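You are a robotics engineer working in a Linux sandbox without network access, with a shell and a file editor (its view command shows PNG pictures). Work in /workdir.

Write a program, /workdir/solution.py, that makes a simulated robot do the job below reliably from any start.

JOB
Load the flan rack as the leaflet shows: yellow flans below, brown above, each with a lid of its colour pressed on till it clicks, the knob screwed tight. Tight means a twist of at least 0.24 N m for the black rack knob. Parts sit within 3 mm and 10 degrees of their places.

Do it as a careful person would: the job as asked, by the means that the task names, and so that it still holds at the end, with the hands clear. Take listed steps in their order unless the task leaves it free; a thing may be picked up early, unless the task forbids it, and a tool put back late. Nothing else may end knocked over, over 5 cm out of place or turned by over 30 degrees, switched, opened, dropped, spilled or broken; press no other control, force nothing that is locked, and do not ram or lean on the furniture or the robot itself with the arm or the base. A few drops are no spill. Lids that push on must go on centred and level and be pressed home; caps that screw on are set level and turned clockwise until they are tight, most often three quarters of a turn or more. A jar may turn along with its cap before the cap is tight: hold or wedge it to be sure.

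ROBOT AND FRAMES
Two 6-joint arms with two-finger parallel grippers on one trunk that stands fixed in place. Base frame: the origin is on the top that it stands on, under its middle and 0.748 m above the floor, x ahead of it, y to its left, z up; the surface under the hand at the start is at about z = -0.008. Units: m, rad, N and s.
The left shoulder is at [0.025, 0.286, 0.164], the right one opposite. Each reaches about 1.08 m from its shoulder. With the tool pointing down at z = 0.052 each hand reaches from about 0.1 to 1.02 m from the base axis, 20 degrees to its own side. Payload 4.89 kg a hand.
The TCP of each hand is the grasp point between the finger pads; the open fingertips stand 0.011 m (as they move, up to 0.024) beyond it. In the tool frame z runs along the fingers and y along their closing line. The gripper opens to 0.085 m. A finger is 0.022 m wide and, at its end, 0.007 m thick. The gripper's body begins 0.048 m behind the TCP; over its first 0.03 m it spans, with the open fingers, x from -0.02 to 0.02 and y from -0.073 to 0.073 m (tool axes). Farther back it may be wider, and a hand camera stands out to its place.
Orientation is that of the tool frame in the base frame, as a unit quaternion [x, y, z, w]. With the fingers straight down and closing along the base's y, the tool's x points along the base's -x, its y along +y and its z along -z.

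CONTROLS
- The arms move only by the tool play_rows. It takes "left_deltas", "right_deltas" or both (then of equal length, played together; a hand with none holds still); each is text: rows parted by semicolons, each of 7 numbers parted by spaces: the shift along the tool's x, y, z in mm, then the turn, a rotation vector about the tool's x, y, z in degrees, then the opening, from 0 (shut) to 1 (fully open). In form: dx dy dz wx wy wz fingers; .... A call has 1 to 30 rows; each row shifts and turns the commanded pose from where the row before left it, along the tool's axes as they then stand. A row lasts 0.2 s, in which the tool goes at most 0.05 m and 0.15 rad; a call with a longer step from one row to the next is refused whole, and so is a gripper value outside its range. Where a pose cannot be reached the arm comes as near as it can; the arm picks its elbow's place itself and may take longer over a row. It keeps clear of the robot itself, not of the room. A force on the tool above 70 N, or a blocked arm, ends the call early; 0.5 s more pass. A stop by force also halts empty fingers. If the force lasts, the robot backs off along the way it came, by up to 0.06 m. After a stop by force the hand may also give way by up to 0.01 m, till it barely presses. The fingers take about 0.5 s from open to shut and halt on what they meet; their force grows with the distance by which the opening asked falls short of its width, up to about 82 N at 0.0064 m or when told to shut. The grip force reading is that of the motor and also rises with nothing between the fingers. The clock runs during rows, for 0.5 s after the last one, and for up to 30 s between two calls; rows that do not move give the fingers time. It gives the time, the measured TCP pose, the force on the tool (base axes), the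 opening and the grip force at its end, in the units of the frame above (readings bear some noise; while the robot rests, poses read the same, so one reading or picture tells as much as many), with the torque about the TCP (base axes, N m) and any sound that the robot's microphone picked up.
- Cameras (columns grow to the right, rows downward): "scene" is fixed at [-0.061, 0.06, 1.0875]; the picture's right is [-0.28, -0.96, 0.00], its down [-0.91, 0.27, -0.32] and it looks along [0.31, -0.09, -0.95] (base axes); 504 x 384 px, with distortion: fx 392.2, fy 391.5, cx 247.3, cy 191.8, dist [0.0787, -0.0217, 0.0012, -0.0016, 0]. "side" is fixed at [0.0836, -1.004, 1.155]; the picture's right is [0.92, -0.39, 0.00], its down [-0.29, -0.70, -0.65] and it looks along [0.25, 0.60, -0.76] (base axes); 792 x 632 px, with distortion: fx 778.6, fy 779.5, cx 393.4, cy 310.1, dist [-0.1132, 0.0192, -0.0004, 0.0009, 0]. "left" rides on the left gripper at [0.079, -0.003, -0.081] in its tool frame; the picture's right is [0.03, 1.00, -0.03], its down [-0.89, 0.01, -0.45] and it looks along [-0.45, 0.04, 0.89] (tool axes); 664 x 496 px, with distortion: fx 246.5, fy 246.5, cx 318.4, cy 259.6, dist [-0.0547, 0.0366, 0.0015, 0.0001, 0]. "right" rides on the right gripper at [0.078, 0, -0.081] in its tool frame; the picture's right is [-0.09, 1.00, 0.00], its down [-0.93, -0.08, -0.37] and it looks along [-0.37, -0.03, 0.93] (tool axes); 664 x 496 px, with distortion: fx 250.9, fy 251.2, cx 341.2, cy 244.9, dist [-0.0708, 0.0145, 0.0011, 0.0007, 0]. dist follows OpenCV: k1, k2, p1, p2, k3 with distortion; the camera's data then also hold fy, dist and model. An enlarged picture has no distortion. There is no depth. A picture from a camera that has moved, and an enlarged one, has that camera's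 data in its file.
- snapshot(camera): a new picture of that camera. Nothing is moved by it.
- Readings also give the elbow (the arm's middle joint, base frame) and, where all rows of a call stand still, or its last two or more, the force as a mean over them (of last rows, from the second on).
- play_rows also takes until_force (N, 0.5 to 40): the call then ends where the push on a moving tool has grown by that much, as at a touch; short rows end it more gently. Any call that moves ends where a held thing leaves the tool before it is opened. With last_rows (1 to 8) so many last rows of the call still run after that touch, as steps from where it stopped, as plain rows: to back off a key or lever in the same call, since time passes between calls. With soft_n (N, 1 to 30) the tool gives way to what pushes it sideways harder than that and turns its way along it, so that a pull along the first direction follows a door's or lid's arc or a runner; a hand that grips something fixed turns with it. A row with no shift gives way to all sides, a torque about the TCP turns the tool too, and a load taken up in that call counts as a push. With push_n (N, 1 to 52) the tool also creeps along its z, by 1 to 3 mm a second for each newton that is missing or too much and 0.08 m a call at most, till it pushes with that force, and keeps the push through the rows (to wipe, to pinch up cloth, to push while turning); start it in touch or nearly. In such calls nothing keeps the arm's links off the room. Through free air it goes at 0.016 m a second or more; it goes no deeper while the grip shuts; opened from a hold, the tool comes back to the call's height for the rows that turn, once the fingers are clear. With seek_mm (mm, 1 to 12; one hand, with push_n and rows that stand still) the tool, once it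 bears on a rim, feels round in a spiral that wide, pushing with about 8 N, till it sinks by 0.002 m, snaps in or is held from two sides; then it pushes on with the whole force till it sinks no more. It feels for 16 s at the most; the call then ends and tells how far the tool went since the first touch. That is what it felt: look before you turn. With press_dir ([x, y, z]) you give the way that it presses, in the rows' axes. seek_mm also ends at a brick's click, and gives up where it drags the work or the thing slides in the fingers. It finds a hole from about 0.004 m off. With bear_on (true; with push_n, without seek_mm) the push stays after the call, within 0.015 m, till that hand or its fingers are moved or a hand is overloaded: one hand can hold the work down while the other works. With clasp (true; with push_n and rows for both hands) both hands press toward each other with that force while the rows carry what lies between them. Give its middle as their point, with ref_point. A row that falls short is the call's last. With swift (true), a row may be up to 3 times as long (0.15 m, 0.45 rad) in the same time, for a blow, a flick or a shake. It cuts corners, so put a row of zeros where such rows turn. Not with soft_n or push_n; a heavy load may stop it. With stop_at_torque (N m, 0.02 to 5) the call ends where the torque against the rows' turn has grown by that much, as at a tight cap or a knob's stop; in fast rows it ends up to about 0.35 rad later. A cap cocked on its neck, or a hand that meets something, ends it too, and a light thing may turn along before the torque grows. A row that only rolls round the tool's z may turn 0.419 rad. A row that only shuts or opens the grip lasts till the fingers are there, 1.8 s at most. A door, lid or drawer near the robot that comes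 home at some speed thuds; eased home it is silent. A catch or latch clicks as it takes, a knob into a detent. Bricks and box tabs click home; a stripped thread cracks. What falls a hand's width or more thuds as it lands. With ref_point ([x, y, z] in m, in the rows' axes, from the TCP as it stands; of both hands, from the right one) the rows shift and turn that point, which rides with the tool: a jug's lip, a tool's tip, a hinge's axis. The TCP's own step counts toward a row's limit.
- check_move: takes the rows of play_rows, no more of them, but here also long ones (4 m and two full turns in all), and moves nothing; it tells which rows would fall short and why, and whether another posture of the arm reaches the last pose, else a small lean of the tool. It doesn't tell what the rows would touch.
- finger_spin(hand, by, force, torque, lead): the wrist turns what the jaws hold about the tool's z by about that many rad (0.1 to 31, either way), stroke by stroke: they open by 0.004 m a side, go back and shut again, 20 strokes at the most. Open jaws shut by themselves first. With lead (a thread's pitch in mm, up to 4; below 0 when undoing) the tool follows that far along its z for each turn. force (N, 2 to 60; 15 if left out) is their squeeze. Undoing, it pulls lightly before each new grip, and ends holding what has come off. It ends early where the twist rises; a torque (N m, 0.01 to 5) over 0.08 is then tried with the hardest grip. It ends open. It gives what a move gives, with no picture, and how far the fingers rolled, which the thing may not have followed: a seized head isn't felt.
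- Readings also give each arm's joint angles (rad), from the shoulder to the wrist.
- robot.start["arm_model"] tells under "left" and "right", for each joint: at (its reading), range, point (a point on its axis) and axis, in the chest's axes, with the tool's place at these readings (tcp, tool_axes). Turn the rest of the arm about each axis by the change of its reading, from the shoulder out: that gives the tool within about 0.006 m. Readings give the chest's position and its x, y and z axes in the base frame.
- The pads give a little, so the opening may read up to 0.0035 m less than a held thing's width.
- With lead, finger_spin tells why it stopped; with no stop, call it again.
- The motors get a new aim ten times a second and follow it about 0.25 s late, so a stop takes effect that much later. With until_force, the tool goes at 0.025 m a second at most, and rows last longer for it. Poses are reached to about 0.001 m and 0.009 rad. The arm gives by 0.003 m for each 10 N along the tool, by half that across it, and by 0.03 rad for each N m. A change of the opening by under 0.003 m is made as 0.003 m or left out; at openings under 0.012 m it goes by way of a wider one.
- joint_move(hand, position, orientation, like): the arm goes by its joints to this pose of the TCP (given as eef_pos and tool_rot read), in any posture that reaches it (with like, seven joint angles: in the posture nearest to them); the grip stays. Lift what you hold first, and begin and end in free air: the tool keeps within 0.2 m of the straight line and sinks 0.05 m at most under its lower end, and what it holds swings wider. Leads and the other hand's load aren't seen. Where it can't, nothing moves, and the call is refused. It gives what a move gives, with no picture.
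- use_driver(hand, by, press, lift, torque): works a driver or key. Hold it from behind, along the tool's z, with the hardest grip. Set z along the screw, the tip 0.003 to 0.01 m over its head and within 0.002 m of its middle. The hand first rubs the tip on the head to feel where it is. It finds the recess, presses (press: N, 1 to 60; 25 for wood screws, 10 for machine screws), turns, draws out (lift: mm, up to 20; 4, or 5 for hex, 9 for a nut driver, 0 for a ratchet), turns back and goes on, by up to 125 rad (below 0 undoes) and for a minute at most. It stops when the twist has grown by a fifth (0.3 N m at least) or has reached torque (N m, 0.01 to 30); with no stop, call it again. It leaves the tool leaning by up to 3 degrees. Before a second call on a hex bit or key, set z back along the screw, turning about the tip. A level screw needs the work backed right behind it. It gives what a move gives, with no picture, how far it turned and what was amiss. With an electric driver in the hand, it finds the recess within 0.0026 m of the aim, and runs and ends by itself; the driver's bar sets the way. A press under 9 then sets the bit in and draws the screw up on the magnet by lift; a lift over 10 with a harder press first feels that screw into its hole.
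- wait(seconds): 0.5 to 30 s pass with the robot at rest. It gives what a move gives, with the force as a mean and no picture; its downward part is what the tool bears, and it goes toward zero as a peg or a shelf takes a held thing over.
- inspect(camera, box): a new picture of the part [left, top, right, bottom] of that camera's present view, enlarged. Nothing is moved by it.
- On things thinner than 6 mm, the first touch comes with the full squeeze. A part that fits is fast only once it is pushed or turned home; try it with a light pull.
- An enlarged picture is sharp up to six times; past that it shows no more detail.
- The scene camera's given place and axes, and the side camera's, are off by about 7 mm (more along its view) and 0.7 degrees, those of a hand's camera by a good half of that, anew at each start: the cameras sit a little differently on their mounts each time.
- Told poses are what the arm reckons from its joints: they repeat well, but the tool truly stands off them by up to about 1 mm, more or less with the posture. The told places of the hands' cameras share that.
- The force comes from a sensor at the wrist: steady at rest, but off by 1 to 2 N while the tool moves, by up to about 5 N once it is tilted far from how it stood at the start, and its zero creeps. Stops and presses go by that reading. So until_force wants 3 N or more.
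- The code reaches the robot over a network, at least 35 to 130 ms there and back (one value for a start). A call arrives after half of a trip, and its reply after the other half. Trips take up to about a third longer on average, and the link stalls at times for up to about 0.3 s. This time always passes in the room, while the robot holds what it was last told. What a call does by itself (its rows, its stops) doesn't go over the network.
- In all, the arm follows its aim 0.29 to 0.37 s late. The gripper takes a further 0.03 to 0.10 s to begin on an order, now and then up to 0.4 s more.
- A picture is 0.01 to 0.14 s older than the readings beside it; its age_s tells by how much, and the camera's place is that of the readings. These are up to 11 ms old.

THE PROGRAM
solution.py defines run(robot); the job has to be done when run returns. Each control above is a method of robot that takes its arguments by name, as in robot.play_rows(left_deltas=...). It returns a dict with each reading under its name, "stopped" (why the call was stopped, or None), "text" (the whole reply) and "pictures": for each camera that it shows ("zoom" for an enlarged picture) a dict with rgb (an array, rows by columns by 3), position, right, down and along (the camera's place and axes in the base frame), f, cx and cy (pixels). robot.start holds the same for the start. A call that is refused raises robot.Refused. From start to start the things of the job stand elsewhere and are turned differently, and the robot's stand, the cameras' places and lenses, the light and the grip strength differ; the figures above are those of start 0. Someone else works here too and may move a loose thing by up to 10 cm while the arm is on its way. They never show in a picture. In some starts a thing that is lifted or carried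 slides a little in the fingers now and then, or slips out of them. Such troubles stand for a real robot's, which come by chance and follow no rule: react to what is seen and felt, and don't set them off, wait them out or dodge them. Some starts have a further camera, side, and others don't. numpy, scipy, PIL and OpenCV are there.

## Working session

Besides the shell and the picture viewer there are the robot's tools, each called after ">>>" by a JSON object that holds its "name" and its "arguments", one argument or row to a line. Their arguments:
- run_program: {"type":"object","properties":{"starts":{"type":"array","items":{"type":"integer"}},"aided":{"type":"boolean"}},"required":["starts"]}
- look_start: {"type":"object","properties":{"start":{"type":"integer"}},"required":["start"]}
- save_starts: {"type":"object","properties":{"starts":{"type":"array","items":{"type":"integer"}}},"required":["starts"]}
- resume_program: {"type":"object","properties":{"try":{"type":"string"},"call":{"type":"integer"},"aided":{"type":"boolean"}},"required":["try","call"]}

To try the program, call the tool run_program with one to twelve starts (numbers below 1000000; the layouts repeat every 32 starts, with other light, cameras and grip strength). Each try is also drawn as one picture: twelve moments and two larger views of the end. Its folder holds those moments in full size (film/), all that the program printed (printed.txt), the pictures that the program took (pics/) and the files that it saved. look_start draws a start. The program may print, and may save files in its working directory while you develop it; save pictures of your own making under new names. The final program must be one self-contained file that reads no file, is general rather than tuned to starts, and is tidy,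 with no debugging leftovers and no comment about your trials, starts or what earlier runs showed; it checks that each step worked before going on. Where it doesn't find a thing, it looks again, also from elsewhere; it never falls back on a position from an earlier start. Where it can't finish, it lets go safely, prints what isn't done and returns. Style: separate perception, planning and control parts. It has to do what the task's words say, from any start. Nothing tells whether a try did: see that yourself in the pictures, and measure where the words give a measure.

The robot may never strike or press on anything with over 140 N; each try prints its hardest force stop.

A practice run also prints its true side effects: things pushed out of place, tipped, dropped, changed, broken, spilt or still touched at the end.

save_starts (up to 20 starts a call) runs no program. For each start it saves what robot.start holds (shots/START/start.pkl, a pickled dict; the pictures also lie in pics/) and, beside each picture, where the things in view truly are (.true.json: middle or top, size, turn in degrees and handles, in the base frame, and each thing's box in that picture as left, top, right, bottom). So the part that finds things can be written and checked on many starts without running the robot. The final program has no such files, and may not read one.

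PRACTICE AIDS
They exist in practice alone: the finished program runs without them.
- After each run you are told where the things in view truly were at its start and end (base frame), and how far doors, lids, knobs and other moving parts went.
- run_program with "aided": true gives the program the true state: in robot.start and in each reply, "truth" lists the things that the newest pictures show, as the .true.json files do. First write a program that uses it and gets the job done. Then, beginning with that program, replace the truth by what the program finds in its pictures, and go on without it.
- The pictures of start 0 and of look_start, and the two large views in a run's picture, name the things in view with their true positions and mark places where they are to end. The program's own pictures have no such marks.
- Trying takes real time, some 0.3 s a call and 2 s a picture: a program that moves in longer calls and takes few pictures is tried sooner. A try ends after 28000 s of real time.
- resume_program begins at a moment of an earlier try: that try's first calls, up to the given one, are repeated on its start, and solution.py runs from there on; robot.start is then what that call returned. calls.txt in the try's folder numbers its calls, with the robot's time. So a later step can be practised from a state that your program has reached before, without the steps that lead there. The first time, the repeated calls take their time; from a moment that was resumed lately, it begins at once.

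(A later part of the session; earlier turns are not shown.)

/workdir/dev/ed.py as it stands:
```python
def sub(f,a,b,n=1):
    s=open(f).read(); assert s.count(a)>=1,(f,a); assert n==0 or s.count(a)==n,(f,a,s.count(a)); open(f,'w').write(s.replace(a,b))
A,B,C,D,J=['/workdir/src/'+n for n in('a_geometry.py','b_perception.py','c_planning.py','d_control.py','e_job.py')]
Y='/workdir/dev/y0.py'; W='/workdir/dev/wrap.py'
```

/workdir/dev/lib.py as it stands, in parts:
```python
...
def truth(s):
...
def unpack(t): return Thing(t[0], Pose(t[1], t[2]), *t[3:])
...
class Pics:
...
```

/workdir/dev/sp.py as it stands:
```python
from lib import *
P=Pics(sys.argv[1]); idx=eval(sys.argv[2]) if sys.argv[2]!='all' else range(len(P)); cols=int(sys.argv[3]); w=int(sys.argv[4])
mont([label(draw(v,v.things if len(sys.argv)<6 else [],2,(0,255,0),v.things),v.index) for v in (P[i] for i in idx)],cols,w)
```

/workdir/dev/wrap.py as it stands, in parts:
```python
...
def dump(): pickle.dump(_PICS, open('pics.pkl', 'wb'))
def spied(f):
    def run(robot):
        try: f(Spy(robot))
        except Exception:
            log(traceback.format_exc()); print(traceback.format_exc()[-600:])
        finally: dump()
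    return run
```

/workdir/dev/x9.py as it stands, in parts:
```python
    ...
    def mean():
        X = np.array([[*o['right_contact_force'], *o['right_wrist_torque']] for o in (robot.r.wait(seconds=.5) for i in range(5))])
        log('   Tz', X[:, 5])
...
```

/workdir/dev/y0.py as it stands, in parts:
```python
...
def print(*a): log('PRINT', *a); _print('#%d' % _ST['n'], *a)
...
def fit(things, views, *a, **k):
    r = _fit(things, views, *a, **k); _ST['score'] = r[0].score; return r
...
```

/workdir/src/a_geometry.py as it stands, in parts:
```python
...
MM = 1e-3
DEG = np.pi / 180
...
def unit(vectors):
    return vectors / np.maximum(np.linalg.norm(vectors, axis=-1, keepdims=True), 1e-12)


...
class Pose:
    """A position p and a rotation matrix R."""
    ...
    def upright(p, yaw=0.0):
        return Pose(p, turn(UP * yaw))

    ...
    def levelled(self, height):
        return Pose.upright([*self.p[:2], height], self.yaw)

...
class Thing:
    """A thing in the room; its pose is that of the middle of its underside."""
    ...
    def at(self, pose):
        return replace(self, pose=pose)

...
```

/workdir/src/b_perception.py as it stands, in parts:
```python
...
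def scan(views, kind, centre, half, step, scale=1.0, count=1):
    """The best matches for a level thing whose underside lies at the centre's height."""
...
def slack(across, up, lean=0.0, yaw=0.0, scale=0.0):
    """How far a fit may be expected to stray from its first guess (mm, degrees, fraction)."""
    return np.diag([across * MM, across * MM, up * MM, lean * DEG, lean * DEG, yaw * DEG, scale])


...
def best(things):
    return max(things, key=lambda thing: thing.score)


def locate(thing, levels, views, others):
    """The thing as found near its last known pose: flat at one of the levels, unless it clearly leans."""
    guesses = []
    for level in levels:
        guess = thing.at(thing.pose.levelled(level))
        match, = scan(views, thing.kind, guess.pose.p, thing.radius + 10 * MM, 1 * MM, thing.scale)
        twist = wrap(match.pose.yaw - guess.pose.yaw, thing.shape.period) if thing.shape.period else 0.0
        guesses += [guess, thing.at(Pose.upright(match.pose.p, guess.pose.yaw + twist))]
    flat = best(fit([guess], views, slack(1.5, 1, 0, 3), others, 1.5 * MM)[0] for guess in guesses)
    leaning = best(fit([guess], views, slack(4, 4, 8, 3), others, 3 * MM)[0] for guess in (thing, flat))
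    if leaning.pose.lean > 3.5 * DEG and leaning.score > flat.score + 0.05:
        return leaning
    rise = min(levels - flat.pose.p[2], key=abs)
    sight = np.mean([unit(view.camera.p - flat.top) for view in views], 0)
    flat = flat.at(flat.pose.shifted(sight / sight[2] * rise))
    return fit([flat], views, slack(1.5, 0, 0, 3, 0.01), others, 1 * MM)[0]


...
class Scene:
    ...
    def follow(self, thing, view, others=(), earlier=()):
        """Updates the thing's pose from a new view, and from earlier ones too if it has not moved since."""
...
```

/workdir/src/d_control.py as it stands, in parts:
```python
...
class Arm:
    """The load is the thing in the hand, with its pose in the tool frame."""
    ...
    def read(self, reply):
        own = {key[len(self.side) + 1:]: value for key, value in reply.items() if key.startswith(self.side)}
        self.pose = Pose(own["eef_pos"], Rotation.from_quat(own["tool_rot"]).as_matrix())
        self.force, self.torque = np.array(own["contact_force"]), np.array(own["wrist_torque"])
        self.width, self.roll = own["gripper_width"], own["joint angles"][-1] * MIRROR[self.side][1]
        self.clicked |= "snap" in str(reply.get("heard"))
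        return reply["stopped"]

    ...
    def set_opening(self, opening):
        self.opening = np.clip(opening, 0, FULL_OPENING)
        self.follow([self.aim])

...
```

```bash
cd /workdir && n=$(grep -n "== PICK knob" runs/023_start7/dev.txt | head -1 | cut -d: -f1); sed -n "$n,\$p" runs/023_start7/dev.txt | grep -v "^      \|check_move\|snapshot\|inspect" | cut -c1-200 | awk 'NR<75'
```

```text
== PICK knob left (454.0 -52.4 -6.8 y-0.0 l0.0) cpu 144
#460 t820  right=16 (370.2 -379.8 279.7 y-0.0 t0.1) F [-0.5  0.1 -0.5] T [ 0.   -0.08  0.  ] w43.7 g0  
    grasp knob left (454.0 -52.4 29.7 y20.0 t0.0) op 50 cl 10.7 cost 1.4
#462 t825  left=18 (453.3 -52.7 95.1 y20.1 t0.0) F [-0.9 -0.2  1.5] T [ 0.01 -0.12  0.02] w49.9 g0  
#463 pic 128 left f248
#464 pic 129 left f1323
    locate knob (452.9 -52.5 -6.8 y-0.0 l0.0) moved [-1.09 -0.09  0.  ] dyaw 0.0 score 0.82 sc 1.017
    grasp knob left (452.9 -52.5 29.7 y20.0 t0.0) op 50 cl 10.0 cost 1.0
#465 t826  left=2 (452.3 -52.6 95.1 y20.1 t0.0) F [-0.8 -0.2  1.2] T [ 0.   -0.11  0.02] w49.9 g0  
#466 t830  left=15 until_force=5 (452.2 -52.7 29.5 y20.1 t0.0) F [-0.9 -0.3  1.2] T [ 0.   -0.1   0.02] w49.9 g0  
#467 pic 130 left f948
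    locate knob (452.5 -52.3 -6.8 y-0.0 l0.0) moved [-0.4   0.18  0.  ] dyaw 0.0 score 0.86 sc 1.021
#468 t831  left=1 (452.1 -52.7 29.7 y20.1 t0.0) F [-1.6 -0.1  4.2] T [ 0.07 -0.13  0.01] w34.1 g27  
#469 t832  left=3 (452.5 -52.3 44.3 y20.1 t0.1) F [-0.8 -0.4  0.4] T [ 0.03 -0.12  0.01] w34.1 g28  
#471 t836  left=14 (305.5 -20.3 252.2 y20.0 t0.3) F [-1.1 -0.8  0. ] T [ 0.11 -0.15  0.01] w34.1 g37  
#472 pic 131 left f513
    held knob moved [0.39 0.14 0.01] turn [ 0.01 -0.    0.  ] score 0.84
    rack (305.5 -19.1 -6.8 y24.2 l0.0) 0.46
    place (305.5 -19.5 176.8 y20.1 t0.0) op 50 cl 20.0 seat (305.5 -19.1 140.3 y0.0 l0.0) held [-0.15  0.37 36.48]
#473 t840  left=4 until_force=8 (305.2 -19.0 187.4 y20.0 t0.3) F [-0.9 -0.4  0.7] T [ 0.04 -0.11  0.02] w34.1 g38  
#474 t842  left=9 until_force=4 soft_n=1 (304.5 -19.5 175.7 y20.0 t0.2) F [-1.  -0.3  1.7] T [ 0.05 -0.09  0.04] w34.1 g38 STOP<row 8 (left hand): touch ~> 
    lowered to -1.1
#475 t847  left=22 push_n=4 soft_n=2 (304.4 -19.5 175.4 y-156.0 t0.5) F [-1.3 -1.9  3.1] T [ 0.35 -0.11  0.02] w34.1 g38  
#476 t849  left=5 (304.4 -19.5 175.5 y-156.0 t0.5) F [ 0.1 -1.5 -8.4] T [ 0.11 -0.1   0.  ] w34.1 g38  
#477 t850  left=4 (304.4 -19.5 175.5 y-156.0 t0.5) F [-0.8 -0.7 -3. ] T [ 0.15 -0.08  0.01] w34.1 g38  
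#478 t852  left=1 (304.4 -19.5 176.4 y-156.0 t0.6) F [-0.6 -0.4  0.2] T [ 0.04 -0.08  0.02] w50.4 g0  
#479 t853  left=3 (304.2 -19.4 226.4 y-156.0 t0.6) F [-0.7 -0.5  0.4] T [ 0.06 -0.09  0.  ] w50.4 g0  
#480 pic 132 left f748
    rack (304.8 -19.4 -6.8 y24.0 l0.0) 0.32
    locate knob (305.2 -19.6 139.0 y-176.1 l0.0) moved [0.51 0.27 0.  ] dyaw 0.0 score 0.76 sc 1.015
#482 t858  left=17 (304.2 -19.5 214.2 y-61.0 t0.2) F [-0.4  0.1  1.8] T [-0.03 -0.06  0.03] w50.4 g0  
#483 t860  left=10 until_force=5 (304.5 -19.4 173.6 y-61.1 t0.3) F [ 0.2 -0.3  1.6] T [0.04 0.04 0.03] w50.4 g0  
#484 t923 finger_spin hand=left by=31 force=15 torque=0.05 lead=1.25 (304.1 -19.1 172.3 y159.2 t0.3) F [-1.6 -1.   1. ] T [ 0.12 -0.21  0.01] w48.9 g0  fingers rolled: 15.01 | strokes: 6
#485 t924  left=3 (303.9 -19.9 211.6 y159.2 t0.3) F [-1.3 -0.7  0.2] T [ 0.07 -0.18  0.01] w48.9 g0  
#486 pic 133 left f703
    rack (305.0 -18.9 -6.8 y23.3 l0.0) 0.43
    knob over guard 3.7
#488 t930  left=23 (303.8 -19.7 210.3 y-61.0 t0.1) F [-1.  -0.3  1.1] T [ 0.03 -0.12  0.01] w48.9 g0  
#489 t932  left=9 until_force=5 (304.1 -19.8 169.9 y-61.0 t0.1) F [-0.9 -0.3  2.3] T [ 0.02 -0.12  0.02] w48.9 g0  
#490 t995 finger_spin hand=left by=31 force=15 torque=0.05 lead=1.25 (304.5 -18.9 168.8 y159.0 t0.4) F [-1.3 -0.8  1.4] T [ 0.1  -0.19  0.03] w49.7 g0  fingers rolled: 15.01 | strokes: 6
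#491 t996  left=3 (304.4 -19.1 208.0 y159.0 t0.4) F [-0.7 -0.1  0. ] T [ 0.   -0.09  0.01] w49.7 g0  
#492 pic 134 left f700
    rack (304.6 -18.3 -6.8 y23.4 l0.0) 0.42
    knob over guard 1.1
#494 t1002  left=23 (304.3 -19.1 208.3 y-61.1 t0.3) F [-0.9 -0.3  0.9] T [ 0.02 -0.12  0.02] w49.7 g0  
#495 t1004  left=9 until_force=5 (304.4 -19.0 168.8 y-61.1 t0.3) F [-0.3 -0.7  1.9] T [ 0.07 -0.03  0.04] w49.7 g0  
#496 t1045 finger_spin hand=left by=31 force=15 torque=0.05 lead=1.25 (304.1 -18.6 168.8 y-79.3 t0.6) F [-0.5 -0.7  0.6] T [ 0.09 -0.07  0.02] w49.1 g0 STOP<the twist at the wrist rose to the torque a
#497 t1046  left=3 (303.4 -18.4 208.7 y-79.3 t0.6) F [-0.5 -0.9  0.9] T [ 0.1  -0.07  0.01] w49.1 g0  
#498 pic 135 left f712
    rack (304.3 -18.0 -6.8 y23.8 l0.0) 0.41
    knob over guard 0.1
#500 t1049  left=8 (304.6 -18.6 207.6 y-60.9 t0.2) F [-1.5 -0.1  0.9] T [ 0.01 -0.22  0.02] w49.1 g0  
#501 t1052  left=10 until_force=5 (304.6 -18.6 166.3 y-60.9 t0.2) F [-0.8 -1.2  1.5] T [ 0.13 -0.09  0.02] w49.1 g0  
#502 t1053  left=1 (304.1 -18.8 166.6 y-60.9 t0.2) F [-1.4 -5.1  1.5] T [ 0.18 -0.11  0.03] w34.1 g45  
#503 t1055  left=5 push_n=25 (304.1 -18.7 166.6 y-61.0 t0.1) F [-5.4 -0.8 23.3] T [0.29 0.02 0.03] w34.1 g45  
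#504 t1056  left=3 push_n=25 (304.1 -18.8 166.6 y-66.7 t0.1) F [-5.9  0.2 26.3] T [0.3  0.12 0.15] w34.1 g46  
#505 t1058  left=3 push_n=25 (304.1 -18.8 166.8 y-72.4 t0.2) F [-5.2  0.4 23. ] T [ 0.32 -0.11  0.19] w34.1 g45  
#506 t1059  left=3 push_n=25 (304.1 -18.8 166.7 y-78.3 t0.1) F [-6.  -1.4 23.3] T [0.08 0.09 0.29] w34.1 g45  
#507 t1060  left=3 push_n=25 (304.1 -18.8 166.7 y-84.2 t0.3) F [-6.5  1.3 26.5] T [-0.24  0.23  0.34] w34.1 g45  
#508 t1061  left=3 push_n=25 (304.5 -18.6 166.7 y-89.8 t0.3) F [-4.   2.2 26.2] T [-0.04  0.55  0.48] w34.1 g46  
#509 t1063  left=3 push_n=25 (305.3 -19.0 166.5 y-95.7 t0.5) F [-1.7 -2.6 21.5] T [ 0.49 -0.66  0.47] w34.1 g46  
#510 t1064  left=3 push_n=25 (305.7 -19.2 166.4 y-101.8 t0.5) F [ 1.5 -1.  20.9] T [-0.21  0.39  0.61] w34.1 g44  
#511 t1065  left=3 push_n=25 (305.6 -19.1 166.3 y-108.1 t0.3) F [-1.4 -1.1 21.3] T [-0.02 -1.19  0.42] w34.1 g45  
#512 t1066  left=3 push_n=25 (305.8 -18.9 166.2 y-113.8 t0.5) F [ 3.  -2.6 20.8] T [-0.04  0.5   0.44] w34.1 g45  
#513 t1068  left=3 push_n=25 (305.9 -19.6 166.2 y-119.6 t0.5) F [ 0.6 -1.9 22.2] T [0.06 0.2  0.44] w34.1 g44  
#514 t1070  left=1 (305.8 -19.6 166.2 y-119.7 t0.4) F [-1.  -0.3  1.5] T [ 0.02 -0.13  0.02] w50.4 g0  
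#515 t1071  left=4 (304.3 -18.3 206.4 y-120.7 t0.1) F [-0.2 -0.6  0.5] T [ 0.08 -0.02  0.01] w50.4 g0  
#517 t1074  left=13 (304.1 -18.3 207.2 y-60.9 t0.3) F [-0.1 -0.4  1.6] T [ 0.04 -0.01  0.01] w50.4 g0  
#518 t1077  left=9 until_force=5 (304.4 -18.2 167.4 y-60.9 t0.3) F [-0.6  0.3  1.4] T [-0.06 -0.08  0.04] w50.4 g0  
#519 t1101 finger_spin hand=left by=31 force=15 torque=0.05 lead=1.25 (304.0 -16.6 168.4 y-143.7 t0.3) F [-0.7 -0.8  0.6] T [ 0.1  -0.07  0.03] w48.9 g0 STOP<the twist at the wrist rose to the torque 
#520 t1102  left=3 (304.1 -16.3 208.5 y-143.7 t0.3) F [-1.1 -0.5  0.7] T [ 0.05 -0.16  0.01] w48.9 g0  
#521 pic 136 left f713
    rack (302.4 -18.2 -6.8 y28.7 l0.0) 0.36
    knob over guard 0.0
```

```bash
cd /workdir && for s in 4 9 17 7; do echo "start $s"; grep "push_n=25" runs/023_start$s/dev.txt | sed -E 's/^#([0-9]+).*T \[ *([-0-9.]+) +([-0-9.]+) +([-0-9.]+) *\].*/\1:\4/' | tr '\n' ' '; echo; grep -c finger_spin runs/023_start$s/dev.txt; done; grep "finger_spin" runs/023_start7/dev.txt | tail -6 | cut -c130-420; grep "    rack\|RACK" runs/023_start7/dev.txt | tail -12
```

```text
start 4
402:0.06 403:0.18 404:0.28 405:0.43 406:0.54 407:0.66 
2
start 9
439:-0.02 440:0.1 441:0.13 442:0.19 443:0.27 444:0.33 445:0.59 446:0.4 447:0.83 448:0.78 
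2
start 17
525:-0.07 526:0.09 527:0.13 528:0.2 529:0.28 530:0.41 531:0.51 532:0.58 
2
start 7
503:0.03 504:0.15 505:0.19 506:0.29 507:0.34 508:0.48 509:0.47 510:0.61 511:0.42 512:0.44 513:0.44 526:-0.16 527:0.26 528:0.52 529:0.42 530:0.32 531:0.07 532:0.35 533:0.52 534:0.26 535:0.24 536:0.52 549:0.44 550:0.26 551:0.35 552:0.2 553:0.46 554:0.44 555:0.18 556:0.14 557:0.23 558:0.11 559:0.13 623:-0.51 624:0.45 625:0.42 626:0.16 627:0.39 628:0.21 629:0.47 630:0.4 631:0.16 632:0.48 633:0.54 646:0.33 647:0.45 648:0.18 649:0.23 650:0.42 651:0.44 652:0.19 653:0.44 654:0.33 655:0.04 656:0.67 669:0.34 670:0.51 671:0.6 672:0.34 673:0.59 674:0.67 
8
 -0.07  0.02] w49.1 g0 STOP<the twist at the wrist rose to the torque asked for> fingers rolled: 7.313 | strokes: 5
  -0.07  0.03] w48.9 g0 STOP<the twist at the wrist rose to the torque asked for> fingers rolled: 1.466 | strokes: 4
 -0.17  0.01] w48.9 g0 STOP<the twist at the wrist rose to the torque asked for> fingers rolled: 0.0 | strokes: 2
 -0.15 -0.02] w48.9 g0 STOP<the twist at the wrist rose to the torque asked for> fingers rolled: 0.157 | strokes: 2
 -0.19  0.01] w48.9 g0 STOP<the twist at the wrist rose to the torque asked for> fingers rolled: 0.017 | strokes: 2
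 -0.16  0.02] w48.9 g0 STOP<the twist at the wrist rose to the torque asked for> fingers rolled: 0.0 | strokes: 2
    rack (305.5 -19.1 -6.8 y24.2 l0.0) 0.46
    rack (304.8 -19.4 -6.8 y24.0 l0.0) 0.32
    rack (305.0 -18.9 -6.8 y23.3 l0.0) 0.43
    rack (304.6 -18.3 -6.8 y23.4 l0.0) 0.42
    rack (304.3 -18.0 -6.8 y23.8 l0.0) 0.41
    rack (302.4 -18.2 -6.8 y28.7 l0.0) 0.36
    rack (304.1 -17.6 -6.8 y26.5 l0.0) 0.31
  RACK (306.7 -18.7 -6.8 y44.7 l0.0) 0.62
    rack (307.0 -18.7 -6.8 y45.1 l0.0) 0.41
    rack (307.0 -19.6 -6.8 y35.5 l0.0) 0.54
    rack (308.4 -18.8 -6.8 y38.4 l0.0) 0.35
    rack (309.8 -16.9 -6.8 y42.9 l0.0) 0.44
```

```bash
cd /workdir/dev && cat ctx.sh; ./ctx.sh 023_start17 "PRINT Setback" 1 22 | cut -c1-200; echo ......; ./ctx.sh 023_start17 "PRINT Setback" 2 16 | cut -c1-200; cat wrap.py
```

```text
#!/bin/bash
# ctx.sh RUN_startS pattern nth before [after]
f=/workdir/runs/$1/dev.txt; n=$(grep -n "$2" $f | sed -n "${3}p" | cut -d: -f1); echo "--- $1"; sed -n "$((n>$4?n-$4:1)),$((n+${5:-0}))p" $f | sed -E 's/ T \[[^]]*\]//; s/ +/ /g; s/until_force/uf/; s/\((left|right) hand\)//' | cut -c1-${W:-170}
--- 023_start17
== PICK yellow flan left (235.5 246.5 -2.4 y-0.0 l0.0) cpu 38
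#74 t161 right=27 (370.0 -380.2 279.8 y-0.0 t0.3) F [0. 0.7 0.4] w44.1 g0 
 grasp yellow flan left (238.8 249.3 50.2 y40.0 t28.0) op 65 cl 5.7 cost 4.5
#76 t165 left=14 (262.9 268.8 108.6 y40.0 t27.8) F [-0.4 -1.6 1. ] w65.1 g0 
#77 pic 20 left f231
#78 pic 21 left f1076
 locate yellow flan (232.9 243.1 1.5 y-0.0 l5.6) moved [-2.58 -3.43 3.9 ] dyaw -0.0 score 0.60 sc 1.020
 grasp yellow flan left (236.4 246.6 51.2 y40.0 t5.6) op 65 cl 7.3 cost 1.9
#80 t169 left=8 (241.1 251.2 116.2 y39.8 t5.4) F [0. 0.1 0.3] w65.1 g0 
#81 pic 22 left f231
#82 pic 23 left f1037
 locate yellow flan (235.6 246.0 -2.4 y-0.0 l0.0) moved [ 2.71 2.92 -3.9 ] dyaw 0.0 score 0.70 sc 1.022
 grasp yellow flan left (238.9 248.8 50.2 y40.0 t28.0) op 65 cl 5.9 cost 4.3
#84 t172 left=8 (262.9 268.4 107.0 y40.1 t28.0) F [-1.6 -2. 0.7] w65.1 g0 
#85 pic 24 left f231
#86 pic 25 left f1068
 locate yellow flan (232.9 243.5 1.3 y-0.0 l5.3) moved [-2.73 -2.5 3.75] dyaw -0.0 score 0.60 sc 1.020
 grasp yellow flan left (236.5 246.5 51.0 y40.0 t5.3) op 65 cl 7.2 cost 1.9
#88 t176 left=8 (241.1 250.2 116.2 y40.0 t5.5) F [0.1 0.3 0.2] w65.1 g0 
#89 pic 26 left f231
#90 pic 27 left f1037
 locate yellow flan (235.6 246.0 -2.4 y-0.0 l0.0) moved [ 2.66 2.51 -3.75] dyaw 0.0 score 0.69 sc 1.023
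PRINT Setback: the fingers have no room round the yellow flan
......
--- 023_start17
#239 t466 right=7 (219.7 5.6 97.0 y110.0 t0.1) F [ 0.2 -0.5 -0.2] w0.0 g49 
#240 t469 right=10 uf=4 (220.0 5.5 78.7 y110.0 t0.1) F [-0.8 -0.5 1. ] w0.0 g51 STOP<row 9 : touch ~> 
#241 t472 right=12 push_n=20 (220.2 6.0 78.0 y110.0 t0.2) F [-3.2 -1.4 18.9] w0.0 g51 
#242 t475 right=12 push_n=32 (220.1 6.0 76.7 y110.0 t0.2) F [-5.8 -4.6 32.8] w0.0 g50 heard: snap
#243 t476 right=3 (219.6 5.1 105.2 y110.0 t0.2) F [-0.3 -0.5 -0.6] w0.0 g49 
 grasp yellow lid right (318.2 -197.6 20.0 y110.0 t0.0) op 68 cl 4.7 cost 3.5
== PICK yellow lid right (318.2 -197.6 -2.4 y-0.0 l0.0) cpu 90
 grasp yellow lid right (318.2 -197.6 20.0 y110.0 t0.0) op 68 cl 4.7 cost 3.5
#245 t481 right=11 (319.0 -197.5 85.2 y110.0 t0.2) F [ 0.3 -0.5 0.2] w68.7 g0 
#246 pic 68 right f281
#247 pic 69 right f1116
 locate yellow lid (317.8 -197.1 -2.4 y-0.0 l0.0) moved [-0.42 0.54 0. ] dyaw 0.0 score 0.79 sc 1.025
 grasp yellow lid right (317.8 -197.1 19.9 y110.0 t0.0) op 68 cl 4.9 cost 3.5
#248 t483 right=2 (318.1 -196.4 85.2 y110.0 t0.2) F [ 0.4 -0.7 0.3] w68.7 g0 
#249 t487 right=15 uf=5 (318.3 -196.4 25.9 y109.9 t0.4) F [-0.3 -0.7 1.7] w68.7 g0 STOP<row 15 : touch ~> 
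#250 t488 right=4 (317.5 -197.3 85.4 y110.0 t0.2) F [ 0.1 0. -0.2] w68.7 g0 
PRINT Setback: the fingers met something on the way to the yellow lid


# ---------------------------------------------------------------- dev wrapper
import pickle, time, traceback, base64, zlib, re as _re
np.set_printoptions(precision=2, suppress=True, linewidth=220)
_LOGF = open('dev.txt', 'w'); _PICS = []; _ST = dict(n=0, t=0)
def log(*a):
    _LOGF.write(' '.join(map(str, a)) + '\n'); _LOGF.flush()
def ps(P):
    return '(%.1f %.1f %.1f y%.1f l%.1f)' % (*P.p / MM, P.yaw / DEG, P.lean / DEG)
def hs(P):
    return '(%.1f %.1f %.1f y%.1f t%.1f)' % (*P.p / MM, np.arctan2(-P.R[0, 1], P.R[1, 1]) / DEG, 180 - P.lean / DEG)
class Spy:
    def __init__(s, r):
        s.r = r; s.start = r.start; s.Refused = r.Refused
    def __getattr__(s, name):
        def call(**k):
            _ST['n'] += 1
            short = {a: (v.count(';') + 1 if a.endswith('deltas') else v) for a, v in k.items()}
            try: o = getattr(s.r, name)(**k)
            except s.Refused as e:
                log('#%d' % _ST['n'], name, short, 'REFUSED', e); raise
            if name in ('snapshot', 'inspect'): return o
            if name == 'check_move':
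                if 'every row' not in o['text']: log('#%d' % _ST['n'], name, short, o['text'])
                return o
            side = k.get('hand') or ('left' if 'left_deltas' in k else 'right')
            extra = [l for l in o['text'].split('\n') if l.strip() and not _re.match(r'(t:|left|right|chest|stopped|head pan|stops so far)', l)]
            P = Pose(o[side + '_eef_pos'], Rotation.from_quat(o[side + '_tool_rot']).as_matrix())
            log('#%d' % _ST['n'], 't%.0f' % o['t'], name if name != 'play_rows' else '', ' '.join('%s=%s' % (a.replace('_deltas', ''), np.round(v, 2) if not isinstance(v, (str, bool)) else v) for a, v in short.items()), hs(P),
                'F', np.array(o[side + '_contact_force']), 'T', np.array(o[side + '_wrist_torque']), 'w%.1f g%.0f' % (o[side + '_gripper_width'] / MM, o[side + '_grasp_force']),
                ('STOP<%s>' % o['stopped'].replace('the force on the tool changed by as much as was asked','touch').replace("; the commanded pose now lies on the row's line, as far along as the tool got",' ~').replace('stopped in ','')) if o['stopped'] else '', ' | '.join(extra))
            return o
        return call
_look = Arm.look
def look(s, *a, **k):
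    v = _look(s, *a, **k)
    _PICS.append(dict(n=_ST['n'], side=s.side, png=cv2.imencode('.png', v.rgb)[1].tobytes(), told=(v.told.p, v.told.R), err=(s.mount_error.p, s.mount_error.R), focal=v.focal,
                      middle=v.middle, dist=v.distortion, hand=(s.pose.p, s.pose.R), w=s.width, things=[]))
    v.index = len(_PICS) - 1
    log('#%d' % _ST['n'], 'pic', v.index, s.side, 'f%.0f' % v.focal[0])
    return v
Arm.look = look
def pack(t): return (t.kind, t.pose.p, t.pose.R, t.scale, t.colour, t.score)
def unpack(t): return Thing(t[0], Pose(t[1], t[2]), *t[3:])
def dump(): pickle.dump(_PICS, open('pics.pkl', 'wb'))
def spied(f):
    def run(robot):
        try: f(Spy(robot))
        except Exception:
            log(traceback.format_exc()); print(traceback.format_exc()[-600:])
        finally: dump()
    return run
```

```bash
cd /workdir/dev && grep -n "yellow lid" ../runs/023_start17/dev.txt | sed -n '22,40p' | cut -c1-150; python sp.py 023_start17 '[21,23,69]' 3 520
```

```text
304:    grasp yellow lid right (355.7 -345.0 22.1 y-20.0 t15.0) op 68 cl 4.2 cost 3.9
308:    locate yellow lid (353.9 -344.3 -2.4 y-0.0 l0.0) moved [-0.    0.09  0.  ] dyaw 0.0 score 0.74 sc 1.026
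314:    held yellow lid moved [ 0.84 -0.71  0.22] turn [-0.03 -0.05 -0.01] score 0.68
325:    locate yellow lid (220.1 5.5 42.8 y129.9 l0.0) moved [-0.37  0.21  0.  ] dyaw 0.0 score 0.72 sc 1.025
331:    grasp yellow lid right (318.2 -197.6 20.0 y110.0 t0.0) op 68 cl 4.7 cost 3.5
332:== PICK yellow lid right (318.2 -197.6 -2.4 y-0.0 l0.0) cpu 90
333:    grasp yellow lid right (318.2 -197.6 20.0 y110.0 t0.0) op 68 cl 4.7 cost 3.5
337:    locate yellow lid (317.8 -197.1 -2.4 y-0.0 l0.0) moved [-0.42  0.54  0.  ] dyaw 0.0 score 0.79 sc 1.025
338:    grasp yellow lid right (317.8 -197.1 19.9 y110.0 t0.0) op 68 cl 4.9 cost 3.5
342:PRINT Setback: the fingers met something on the way to the yellow lid
378:    locate yellow lid (235.9 -66.1 41.9 y5.9 l0.0) moved [1.44 5.59 0.  ] dyaw 0.0 score 0.29 sc 1.021
386:      R yellow lid (293.7 -18.6 41.9 y-0.0 l0.0) 0.65
387:      R yellow lid (219.9 5.4 41.9 y129.4 l0.0) 0.56
390:        yellow lid (289.4 -187.9 -2.4 y0.0 l0.0) 0.57
398:    grasp yellow lid right (289.4 -187.9 20.0 y-30.0 t0.0) op 68 cl 4.7 cost 3.7
399:== PICK yellow lid right (289.4 -187.9 -2.4 y0.0 l0.0) cpu 116
402:    grasp yellow lid right (289.4 -187.9 20.0 y-30.0 t0.0) op 68 cl 4.7 cost 3.7
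406:    locate yellow lid (288.8 -187.6 -2.4 y0.0 l0.0) moved [-0.66  0.28  0.  ] dyaw 0.0 score 0.71 sc 1.025
407:    grasp yellow lid right (288.8 -187.6 19.9 y-30.0 t0.0) op 68 cl 4.3 cost 3.2
```

View /workdir/dev/m.png

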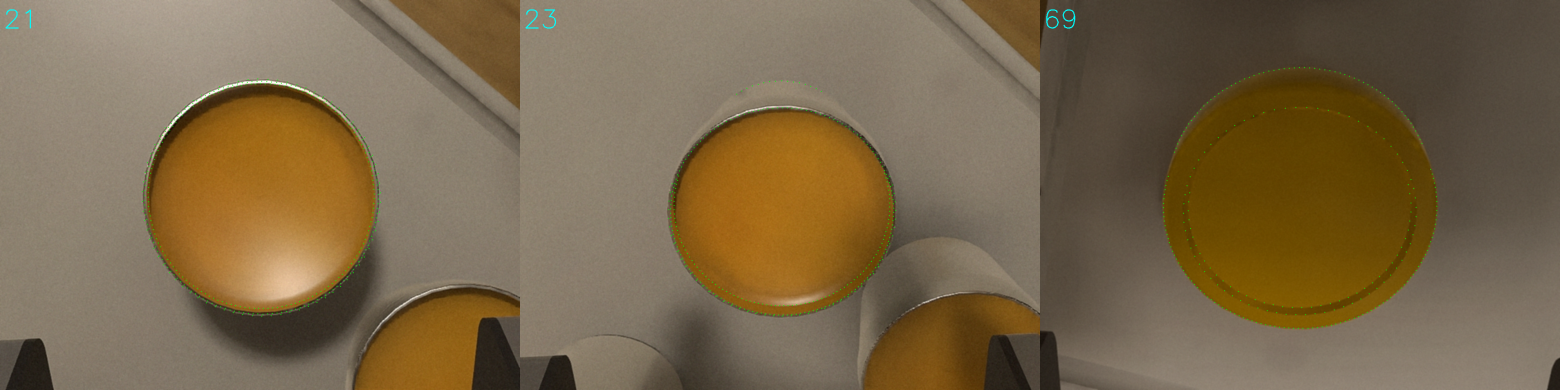

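```bash
cd /workdir/dev && cat lib.py | head -70; cat t33.py; cat sp.py
```

```text
import glob,pickle,json,sys,time,re
for _f in sorted(glob.glob('/workdir/src/*.py')): exec(compile(open(_f).read(),_f,'exec'))
np.set_printoptions(precision=2,suppress=True,linewidth=200)
def truth(s):
    T={}
    for f in glob.glob(f'/workdir/shots/{s%32}/pics/*.true.json'):
        for t in json.load(open(f))['things']: T[(t['name'],tuple(t['centre']))]=t
    out=[]
    sc=np.mean([t['size'][0]/.1349*.5+t['size'][2]/.1482*.5 for t in T.values() if t['name']=='rack foot'])
    for t in T.values():
        k=t['name'].split()[-1]; c='' if k not in('flan','lid') else 'yellow' if t['name'].split()[0] in('egg','yellow') else 'brown'
        out.append(Thing(k,Pose.upright([*t['centre'][:2],t['foot_top_z'][0]],t['yaw']*DEG),sc,c,t['tilt']))
    return out
def mont(ims,cols,w,out='/workdir/dev/m.png'):
    h=int(w*ims[0].shape[0]/ims[0].shape[1]); ims=[cv2.resize(i,(w,h),interpolation=cv2.INTER_AREA) for i in ims]
    while len(ims)%cols: ims.append(np.zeros_like(ims[0]))
    cv2.imwrite(out,np.vstack([np.hstack(ims[i:i+cols]) for i in range(0,len(ims),cols)])[:,:,::-1])
def logview(e,m=Pose()): return View(e['pic'],m,Pose(e['p'],Rotation.from_quat(e['q']).as_matrix()),e['w'])
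def draw(v,things,k=2,col=(255,0,0),others=None):
    im=cv2.resize(v.rgb,None,fx=k,fy=k,interpolation=cv2.INTER_CUBIC)
    for t in things:
        P=t.pose.outward(t.shape.points*t.scale); F=t.shape.facing@t.pose.R.T
        ok=((v.camera.p-P)*F).sum(1)>=0
        ok&=v.sees(P,t,[o for o in (others or []) if o is not t])
        for u in (v.project(P)[ok]+.5)*k-.5:
            cv2.circle(im,(int(round(u[0])),int(round(u[1]))),0 if k<2 else 1,col,-1)
    return im
def survey(s,zoom=False):
    L=pickle.load(open(f'/workdir/runs/006_start{s}/log.pkl','rb')); C=pickle.load(open('/workdir/dev/cal6.pkl','rb'))
    return {side:[logview(e,Pose(*C[s,side][:2])) for e in L if e['side']==side and e['tag'].endswith('_z')==zoom] for side in('right','left')},(C[s,'right'][2]+C[s,'left'][2])/2
def unpack(t): return Thing(t[0], Pose(t[1], t[2]), *t[3:])
def ps(P): return '(%.1f %.1f %.1f y%.1f l%.1f)' % (*P.p / MM, P.yaw / DEG, P.lean / DEG)
class Pics:
    def __init__(s,run): s.L=pickle.load(open(glob.glob(f'/workdir/runs/{run}*/pics.pkl')[0] if '_' not in run else f'/workdir/runs/{run}/pics.pkl','rb'))
    def __len__(s): return len(s.L)
    def __getitem__(s,i):
        e=s.L[i]; p,R=e['told']
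        err=[x['err'] for x in s.L if x['side']==e['side']][-1]
        pic=dict(rgb=cv2.imdecode(np.frombuffer(e['png'],np.uint8),1),position=p,right=R[:,0],down=R[:,1],along=R[:,2],f=e['focal'][0],fy=e['focal'][1],cx=e['middle'][0]+.5,cy=e['middle'][1]+.5,dist=e['dist'])
        v=View(pic,Pose(*err),Pose(*e['hand']),e['w']); v.things=[unpack(t) for t in e['things']]; v.index=i; v.side=e['side']; return v
def label(im,t): cv2.putText(im,str(t),(8,im.shape[0]//14),0,im.shape[0]/450,(0,255,255),2); return im
def crop(v,ts,c,r,k=4):
    im=draw(v,ts,k,(0,255,0)); u=(v.project(c)+.5)*k; h=int(r*v.focal[0]/v.camera.inward(c)[2]*k)
    return cv2.getRectSubPix(im,(2*h,2*h),tuple(map(float,u)))
def surveys(pat='/workdir/runs/02[01]_*'):
    for f in sorted(glob.glob(pat)):
        s=int(re.search(r'start(\d+)',f)[1]); P=Pics(f.split('/')[-1]); z=float(re.search(r'STOCK table (\S+)',open(f+'/dev.txt').read())[1])*MM
        yield s,[P[i] for i in range(10)],z
    if '02[01]' in pat:
        for s in (15,17,19,21,24,29):
            V,z=survey(s); yield s,V['right']+V['left'],z
def ortho(V,z,step=2*MM,c=(0.38,0),half=(.42,.8)):
    g=ground_grid(np.array([*c,z]),half,step); best=np.zeros(g.shape[:2]); im=np.zeros((*g.shape[:2],3),np.uint8)
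    for v in V:
        w=unit(v.camera.p-g)[...,2]*v.sees(g); k=w>best; im[k]=sample(v.rgb,v.project(g))[k]; best=np.maximum(best,w)
    return g,im
import glob,re,sys
for f in sorted(glob.glob(f'../runs/{sys.argv[1]}_*/dev.txt')):
    L=open(f).read().split('\n'); o=[]; pic=0; ctx=''
    for l in L:
        m=re.search(r' pic (\d+)',l)
        if m: pic=m[1]; ctx='pick'
        if l.startswith('    held'): ctx='support'
        if l.startswith('    rack'):
            if ctx!='support': ctx='rack'
            if not ' l0.0' in l: break
        m=re.match(r'    locate (.*) \(.* l(\S+)\).*score (\S+)',l)
        if m and float(m[2])>0 and ctx!='support' and float(m[3])>.42: o.append(f'{pic}:{ctx} {m[1].split()[-1]} {m[2]} {m[3]};')
    print(re.search(r'start(\d+)',f)[1],*o)
from lib import *
P=Pics(sys.argv[1]); idx=eval(sys.argv[2]) if sys.argv[2]!='all' else range(len(P)); cols=int(sys.argv[3]); w=int(sys.argv[4])
mont([label(draw(v,v.things if len(sys.argv)<6 else [],2,(0,255,0),v.things),v.index) for v in (P[i] for i in idx)],cols,w)
```

```bash
cd /workdir/dev && export OMP_NUM_THREADS=1 OPENBLAS_NUM_THREADS=1 && cat > t35.py <<'E'
from lib import *
rows=[]
for f in sorted(glob.glob('../runs/02[123]_*/dev.txt')):
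    run=f.split('/')[2]; s=int(run.split('start')[1]); P=Pics(run); T=truth(s)
    txt=open(f).read(); m=re.search(r'STOCK table (\S+) scale (\S+)',txt)
    if not m: continue
    table=float(m[1])*MM; sc=float(m[2])
    for i,e in enumerate(P.L):
        if len(e['things'])==1 and e['things'][0][0] in('flan','lid'):
            t=unpack(e['things'][0])
            if t.score<.4 or t.pose.p[2]>table+18*MM: continue
            u=min((u for u in T if u.kind==t.kind),key=lambda u:np.hypot(*(u.pose.p-t.pose.p)[:2]))
            if np.hypot(*(u.pose.p-t.pose.p)[:2])>10*MM: continue
            rows.append((run,i,t.kind,t.colour,t.pose.p,t.pose.R,u.score,table,sc,u.pose.p))
pickle.dump(rows,open('picks.pkl','wb')); print(len(rows))
out=[];last=None
for run,i,kind,col,p,R,tilt,table,sc,tp in rows:
    if run!=last: P=Pics(run); last=run
    v=P[i]; t=Thing(kind,Pose(p,R),sc,col)
    lev=table+np.array([0,6,11.8])*MM; lev=lev[[np.abs(lev-tp[2]).argmin()]] if tilt<2 else lev
    guesses=[]
    for level in lev:
        g=t.at(t.pose.levelled(level)); match,=scan([v],kind,g.pose.p,t.radius+10*MM,1*MM,sc); guesses+=[g,t.at(match.pose)]
    flat=best(fit([g],[v],slack(1.5,1,0,3),(),1.5*MM)[0] for g in guesses)
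    lean=best(fit([g],[v],slack(4,4,8,3),(),3*MM)[0] for g in (t,flat))
    el=np.degrees(np.arccos(unit(v.camera.p-t.top)[2]))
    out.append((run,i,kind,col,tilt,el,flat.score,lean.score,lean.pose.lean/DEG))
    if tilt>=2 or lean.pose.lean>3*DEG and lean.score>flat.score+.02: print(run,i,col,kind,'true %.0f view %.0f flat %.2f lean %.2f %.1f'%out[-1][4:])
o=np.array([r[4:] for r in out if r[2]=='flan' and r[4]<2])
for a,b in((0,8),(8,15),(15,25),(25,35),(35,60)):
    k=(o[:,1]>=a)&(o[:,1]<b); print(a,b,k.sum(),np.percentile(o[k,2],[0,10,50,90]) if k.any() else '')
E
timeout 550 python t35.py
```

```text
491
021_start12 36 yellow lid true 9 view 0 flat 0.82 lean 0.96 9.1
021_start12 38 yellow lid true 9 view 12 flat 0.66 lean 0.84 8.9
022_start14 41 yellow lid true 7 view 11 flat 0.73 lean 0.94 6.9
022_start14 43 yellow lid true 7 view 16 flat 0.71 lean 0.87 8.1
022_start14 44 yellow lid true 7 view 30 flat 0.54 lean 0.82 7.6
022_start17 21 yellow flan true 0 view 0 flat 0.55 lean 0.60 4.8
022_start17 25 yellow flan true 0 view 0 flat 0.55 lean 0.60 4.7
022_start17 44 yellow flan true 0 view 0 flat 0.71 lean 0.76 3.7
022_start17 49 yellow flan true 0 view 0 flat 0.57 lean 0.61 6.6
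022_start17 79 brown flan true 13 view 29 flat 0.45 lean 0.72 13.8
022_start17 80 brown flan true 13 view 42 flat 0.34 lean 0.82 13.8
022_start21 87 brown flan true 13 view 25 flat 0.43 lean 0.71 13.0
022_start21 88 brown flan true 13 view 38 flat 0.31 lean 0.82 13.0
022_start7 23 yellow flan true 0 view 2 flat 0.59 lean 0.63 5.0
023_start17 21 yellow flan true 0 view 0 flat 0.55 lean 0.63 9.3
023_start17 25 yellow flan true 0 view 0 flat 0.56 lean 0.63 9.2
023_start17 44 yellow flan true 0 view 0 flat 0.71 lean 0.74 4.2
023_start17 96 brown flan true 13 view 29 flat 0.43 lean 0.71 13.9
023_start17 97 brown flan true 13 view 42 flat 0.33 lean 0.83 13.9
0 8 10 [0.55 0.55 0.58 0.71]
8 15 17 [0.65 0.66 0.69 0.73]
15 25 2 [0.7  0.7  0.7  0.71]
25 35 148 [0.63 0.69 0.73 0.77]
35 60 77 [0.73 0.76 0.8  0.82]
```

```bash
cd /workdir/dev && python - <<'E'
from ed import *
sub(B,"leaning.score > flat.score + 0.05","leaning.score > flat.score + 0.1")
E
cat build.py; sed -n 500,502p ../runs/023_start7/calls.txt | cut -c1-150
cat > y1.py <<'E'

def run(robot):
    arm = Arm(robot, 'left'); arm.opening = 50 * MM
    def steps(n, angle, push, still=3):
        out = []
        for _ in range(n):
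            path = [arm.aim @ Pose.upright((0, 0, 0), a) for a in np.linspace(0, angle, 4)[1:]]
            arm.follow(path + path[-1:] * still, push_n=push)
            out.append('%.2f' % arm.torque[2])
        print('push', push, 'step %.0f' % (angle / DEG), *out)
    def regrip(push):
        arm.set_opening(50 * MM); arm.aim = arm.pose
        print('open T', arm.torque)
        arm.set_opening(26 * MM)
        arm.follow([arm.aim] * 8, push_n=push); print('pushed T', arm.torque, arm.force)
    regrip(42)
    steps(6, 6 * DEG, 42)
    print(robot.wait(seconds=1)['text'])
    regrip(42)
    steps(14, -3 * DEG, 42)
    regrip(42)
    steps(7, 6 * DEG, 42)
    regrip(20)
    steps(14, -3 * DEG, 20)
    arm.set_opening(50 * MM)
run = spied(run)
E
cd .. && python dev/build.py dev/y1.py
```

```text
import sys,glob
parts=sorted(glob.glob('/workdir/src/*.py'))+(['/workdir/dev/wrap.py']+sys.argv[1:] if sys.argv[1:] else [])
open('/workdir/solution.py','w').write(''.join(open(p).read() for p in parts))
compile(open('/workdir/solution.py').read(),'solution.py','exec')
500 1049.1 s play_rows
501 1051.8 s play_rows
502 1053.2 s play_rows
```

>>> {"name": "resume_program", "arguments": {
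  "try": "023_start7",
  "call": 501
}}

```text
start 7: the program ran to its end; ended at 1052 s after 0 calls; force stops 0; side effects: none; picture: runs/024_start7/film.png
truly, at the start (base frame, m): rack foot middle [0.303, -0.022, 0.068], turned -71.0 degrees; three-cup tier middle [0.525, 0.348, 0.02], turned -54.0 degrees; three-cup tier middle [0.626, -0.274, 0.02], turned 142.0 degrees; egg flan middle [0.322, 0.348, 0.02], turned 87.0 degrees; egg flan middle [0.221, 0.3, 0.02], turned 55.0 degrees; egg flan middle [0.221, 0.117, 0.02], turned -27.0 degrees; coffee flan middle [0.218, 0.201, 0.02], turned 73.0 degrees; coffee flan middle [0.291, 0.247, 0.02], turned 20.0 degrees; coffee flan middle [0.333, 0.161, 0.02], turned 84.0 degrees; spoked lid guard middle [0.457, 0.037, 0.002], turned -76.0 degrees; yellow flan lid middle [0.428, -0.172, 0.005], turned -133.0 degrees; yellow flan lid middle [0.439, -0.384, 0.005], turned 147.0 degrees; yellow flan lid middle [0.397, -0.251, 0.005], turned 175.0 degrees; brown flan lid middle [0.339, -0.394, 0.005], turned 134.0 degrees; brown flan lid middle [0.236, -0.247, -0.001], turned 20.0 degrees; brown flan lid middle [0.333, -0.204, 0.005], turned -141.0 degrees
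truly, at the end (base frame, m): rack foot middle [0.304, -0.019, 0.068], turned -70.0 degrees; three-cup tier middle [0.315, -0.014, 0.032], turned -66.0 degrees; three-cup tier middle [0.303, -0.03, 0.087], turned 173.0 degrees; egg flan middle [0.3, -0.064, 0.03], turned 7.0 degrees; egg flan middle [0.345, 0.0, 0.03], turned 55.0 degrees; egg flan middle [0.268, 0.008, 0.03], turned 93.0 degrees; coffee flan middle [0.268, 0.008, 0.084], turned 77.0 degrees; coffee flan middle [0.345, -0.002, 0.084], turned 20.0 degrees; coffee flan middle [0.299, -0.063, 0.084], turned 144.0 degrees; spoked lid guard middle [0.303, -0.019, 0.123], turned -66.0 degrees; yellow flan lid middle [0.345, 0.0, 0.049], turned -24.0 degrees; yellow flan lid middle [0.268, 0.008, 0.049], turned -153.0 degrees; yellow flan lid middle [0.3, -0.064, 0.049], turned 143.0 degrees; brown flan lid middle [0.299, -0.063, 0.103], turned 113.0 degrees; brown flan lid middle [0.345, -0.002, 0.103], turned 20.0 degrees; brown flan lid middle [0.268, 0.008, 0.103], turned -150.0 degrees
Traceback (most recent call last):
  File "solution.py", line 1581, in run
    try: f(Spy(robot))
         ~^^^^^^^^^^^^
  File "solution.py", line 1588, in run
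    arm = Arm(robot, 'left'); arm.opening = 50 * MM
  File "solution.py", line 1126, in __init__
    self.viewfinder = View(robot.start["pictures"][side])
                           ~~~~~~~~~~~~~~~~~~~~~~~^^^^^^
KeyError: 'left'
```

```bash
cd /workdir && sed -i "s/^    arm = Arm(robot, 'left'); /    robot.start = robot.snapshot(camera='left') | {k: v for k, v in robot.start.items() if k != 'pictures'}\n    arm = Arm(robot, 'left'); /" dev/y1.py && python dev/build.py dev/y1.py
```

```text
(no output)
```

>>> {"name": "resume_program", "arguments": {
  "try": "023_start7",
  "call": 501
}}

```text
start 7: the program ran to its end; ended at 1153 s after 56 calls; force stops 0; side effects: none; picture: runs/025_start7/film.png
truly, at the start (base frame, m): rack foot middle [0.303, -0.022, 0.068], turned -71.0 degrees; three-cup tier middle [0.525, 0.348, 0.02], turned -54.0 degrees; three-cup tier middle [0.626, -0.274, 0.02], turned 142.0 degrees; egg flan middle [0.322, 0.348, 0.02], turned 87.0 degrees; egg flan middle [0.221, 0.3, 0.02], turned 55.0 degrees; egg flan middle [0.221, 0.117, 0.02], turned -27.0 degrees; coffee flan middle [0.218, 0.201, 0.02], turned 73.0 degrees; coffee flan middle [0.291, 0.247, 0.02], turned 20.0 degrees; coffee flan middle [0.333, 0.161, 0.02], turned 84.0 degrees; spoked lid guard middle [0.457, 0.037, 0.002], turned -76.0 degrees; yellow flan lid middle [0.428, -0.172, 0.005], turned -133.0 degrees; yellow flan lid middle [0.439, -0.384, 0.005], turned 147.0 degrees; yellow flan lid middle [0.397, -0.251, 0.005], turned 175.0 degrees; brown flan lid middle [0.339, -0.394, 0.005], turned 134.0 degrees; brown flan lid middle [0.236, -0.247, -0.001], turned 20.0 degrees; brown flan lid middle [0.333, -0.204, 0.005],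 turned -141.0 degrees
truly, at the end (base frame, m): rack foot middle [0.31, -0.024, 0.068], turned -61.0 degrees; three-cup tier middle [0.32, -0.018, 0.032], turned -57.0 degrees; three-cup tier middle [0.31, -0.035, 0.087], turned -179.0 degrees; egg flan middle [0.313, -0.069, 0.03], turned 16.0 degrees; egg flan middle [0.348, 0.001, 0.03], turned 64.0 degrees; egg flan middle [0.27, -0.003, 0.03], turned 102.0 degrees; coffee flan middle [0.271, -0.002, 0.084], turned 86.0 degrees; coffee flan middle [0.348, -0.001, 0.084], turned 29.0 degrees; coffee flan middle [0.312, -0.069, 0.084], turned 153.0 degrees; spoked lid guard middle [0.309, -0.024, 0.123], turned -57.0 degrees; yellow flan lid middle [0.348, 0.001, 0.049], turned -15.0 degrees; yellow flan lid middle [0.27, -0.003, 0.049], turned -144.0 degrees; yellow flan lid middle [0.313, -0.069, 0.049], turned 152.0 degrees; brown flan lid middle [0.312, -0.069, 0.103], turned 122.0 degrees; brown flan lid middle [0.348, -0.001, 0.103], turned 29.0 degrees; brown flan lid middle [0.271, -0.002, 0.103], turned -141.0 degrees
open T [ 0.13 -0.11  0.03]
pushed T [0.35 0.12 0.02] [-8.3  3.1 40.4]
push 42 step 6 0.14 0.19 -0.15 -0.19 -0.02 0.45
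t: 1069.3
left_eef_pos: [0.3055, -0.02, 0.1664]
left_tool_rot: [0.747, 0.665, 0.002, 0.007]
left_contact_force: [2.3, -1.5, 36.9]
left_mean force: [-3.78, 0.29, 40.92]
left_wrist_torque: [0.29, 0.46, 0.33]
left_gripper_width: 0.0341
left_grasp_force: 71.9
left_joint angles: [0.794, 0.082, 0.0, 1.967, 2.063, 1.573, -0.894]
left_elbow: [0.0789, 0.39, 0.5877]
right_eef_pos: [0.3701, -0.3797, 0.2799]
right_tool_rot: [0.0, 1.0, 0.0, -0.001]
right_contact_force: [-0.6, -0.4, -0.6]
right_mean force: [-0.68, -0.13, -0.58]
right_wrist_torque: [0.09, -0.08, 0.01]
right_gripper_width: 0.0437
right_grasp_force: 0.0
right_joint angles: [-0.312, -0.513, 0.0, 2.115, 1.6, 1.573, -0.314]
right_elbow: [-0.1359, -0.349, 0.5342]
chest position: [-0.0, -0.0, 0.1641]
chest axes: [[1.0, 0.0, 0.0004], [0.0, 1.0, 0.0], [-0.0004, 0.0, 1.0]]
open T [0.07 0.   0.01]
pushed T [0.32 0.19 0.33] [ 0.7  0.4 36.6]
push 42 step -3 -0.32 0.33 -0.02 0.22 -0.12 0.10 0.10 -0.09 -0.08 -0.07 -0.07 -0.04 -0.04 -0.06
open T [ 0.04 -0.14  0.01]
pushed T [ 0.31 -0.11  0.02] [-8.7  8.  42.8]
push 42 step 6 0.07 0.10 0.20 0.15 -0.12 0.00 0.09
open T [ 0.02 -0.16  0.01]
pushed T [-0.66 -0.36 -0.05] [-6.9  3.6 24.7]
push 20 step -3 -0.12 0.11 0.19 0.15 -0.17 -0.24 0.11 0.10 -0.18 0.04 0.03 -0.10 -0.07 -0.05
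```

```bash
cd /workdir && cat > dev/y1.py <<'E'

def run(robot):
    robot.start = robot.snapshot(camera='left') | {k: v for k, v in robot.start.items() if k != 'pictures'}
    arm = Arm(robot, 'left'); arm.opening = 50 * MM
    def steps(n, angle, push, still=0):
        out = []
        for _ in range(n):
            path = [arm.aim @ Pose.upright((0, 0, 0), a) for a in np.linspace(0, angle, 4)[1:]]
            arm.follow(path + path[-1:] * still, **(dict(push_n=push) if push else {}))
            out.append('%.2f' % arm.torque[2])
        print('push', push, 'step %.0f' % (angle / DEG), *out)
    def watch(tag):
        T = []
        for _ in range(6):
            arm.read(robot.wait(seconds=0.5)); T.append([*arm.torque, *arm.force])
        print(tag, 'mean', np.mean(T, 0), 'sd', np.std(T, 0))
    def regrip(push, to=28):
        arm.set_opening(50 * MM); arm.aim = arm.pose
        robot.snapshot(camera='left')
        arm.set_opening(to * MM)
        if push: arm.follow([arm.aim] * 8, push_n=push)
        watch('regrip %d %d' % (push, to))
    regrip(0)
    steps(6, 5 * DEG, 0); watch('turned')
    for push in (0, 10, 18, 25):
        regrip(push)
        steps(4, 5 * DEG, push); watch('turned')
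    regrip(0); regrip(25, 30)
    arm.set_opening(50 * MM)
run = spied(run)
E
python dev/build.py dev/y1.py
```

```text
(no output)
```

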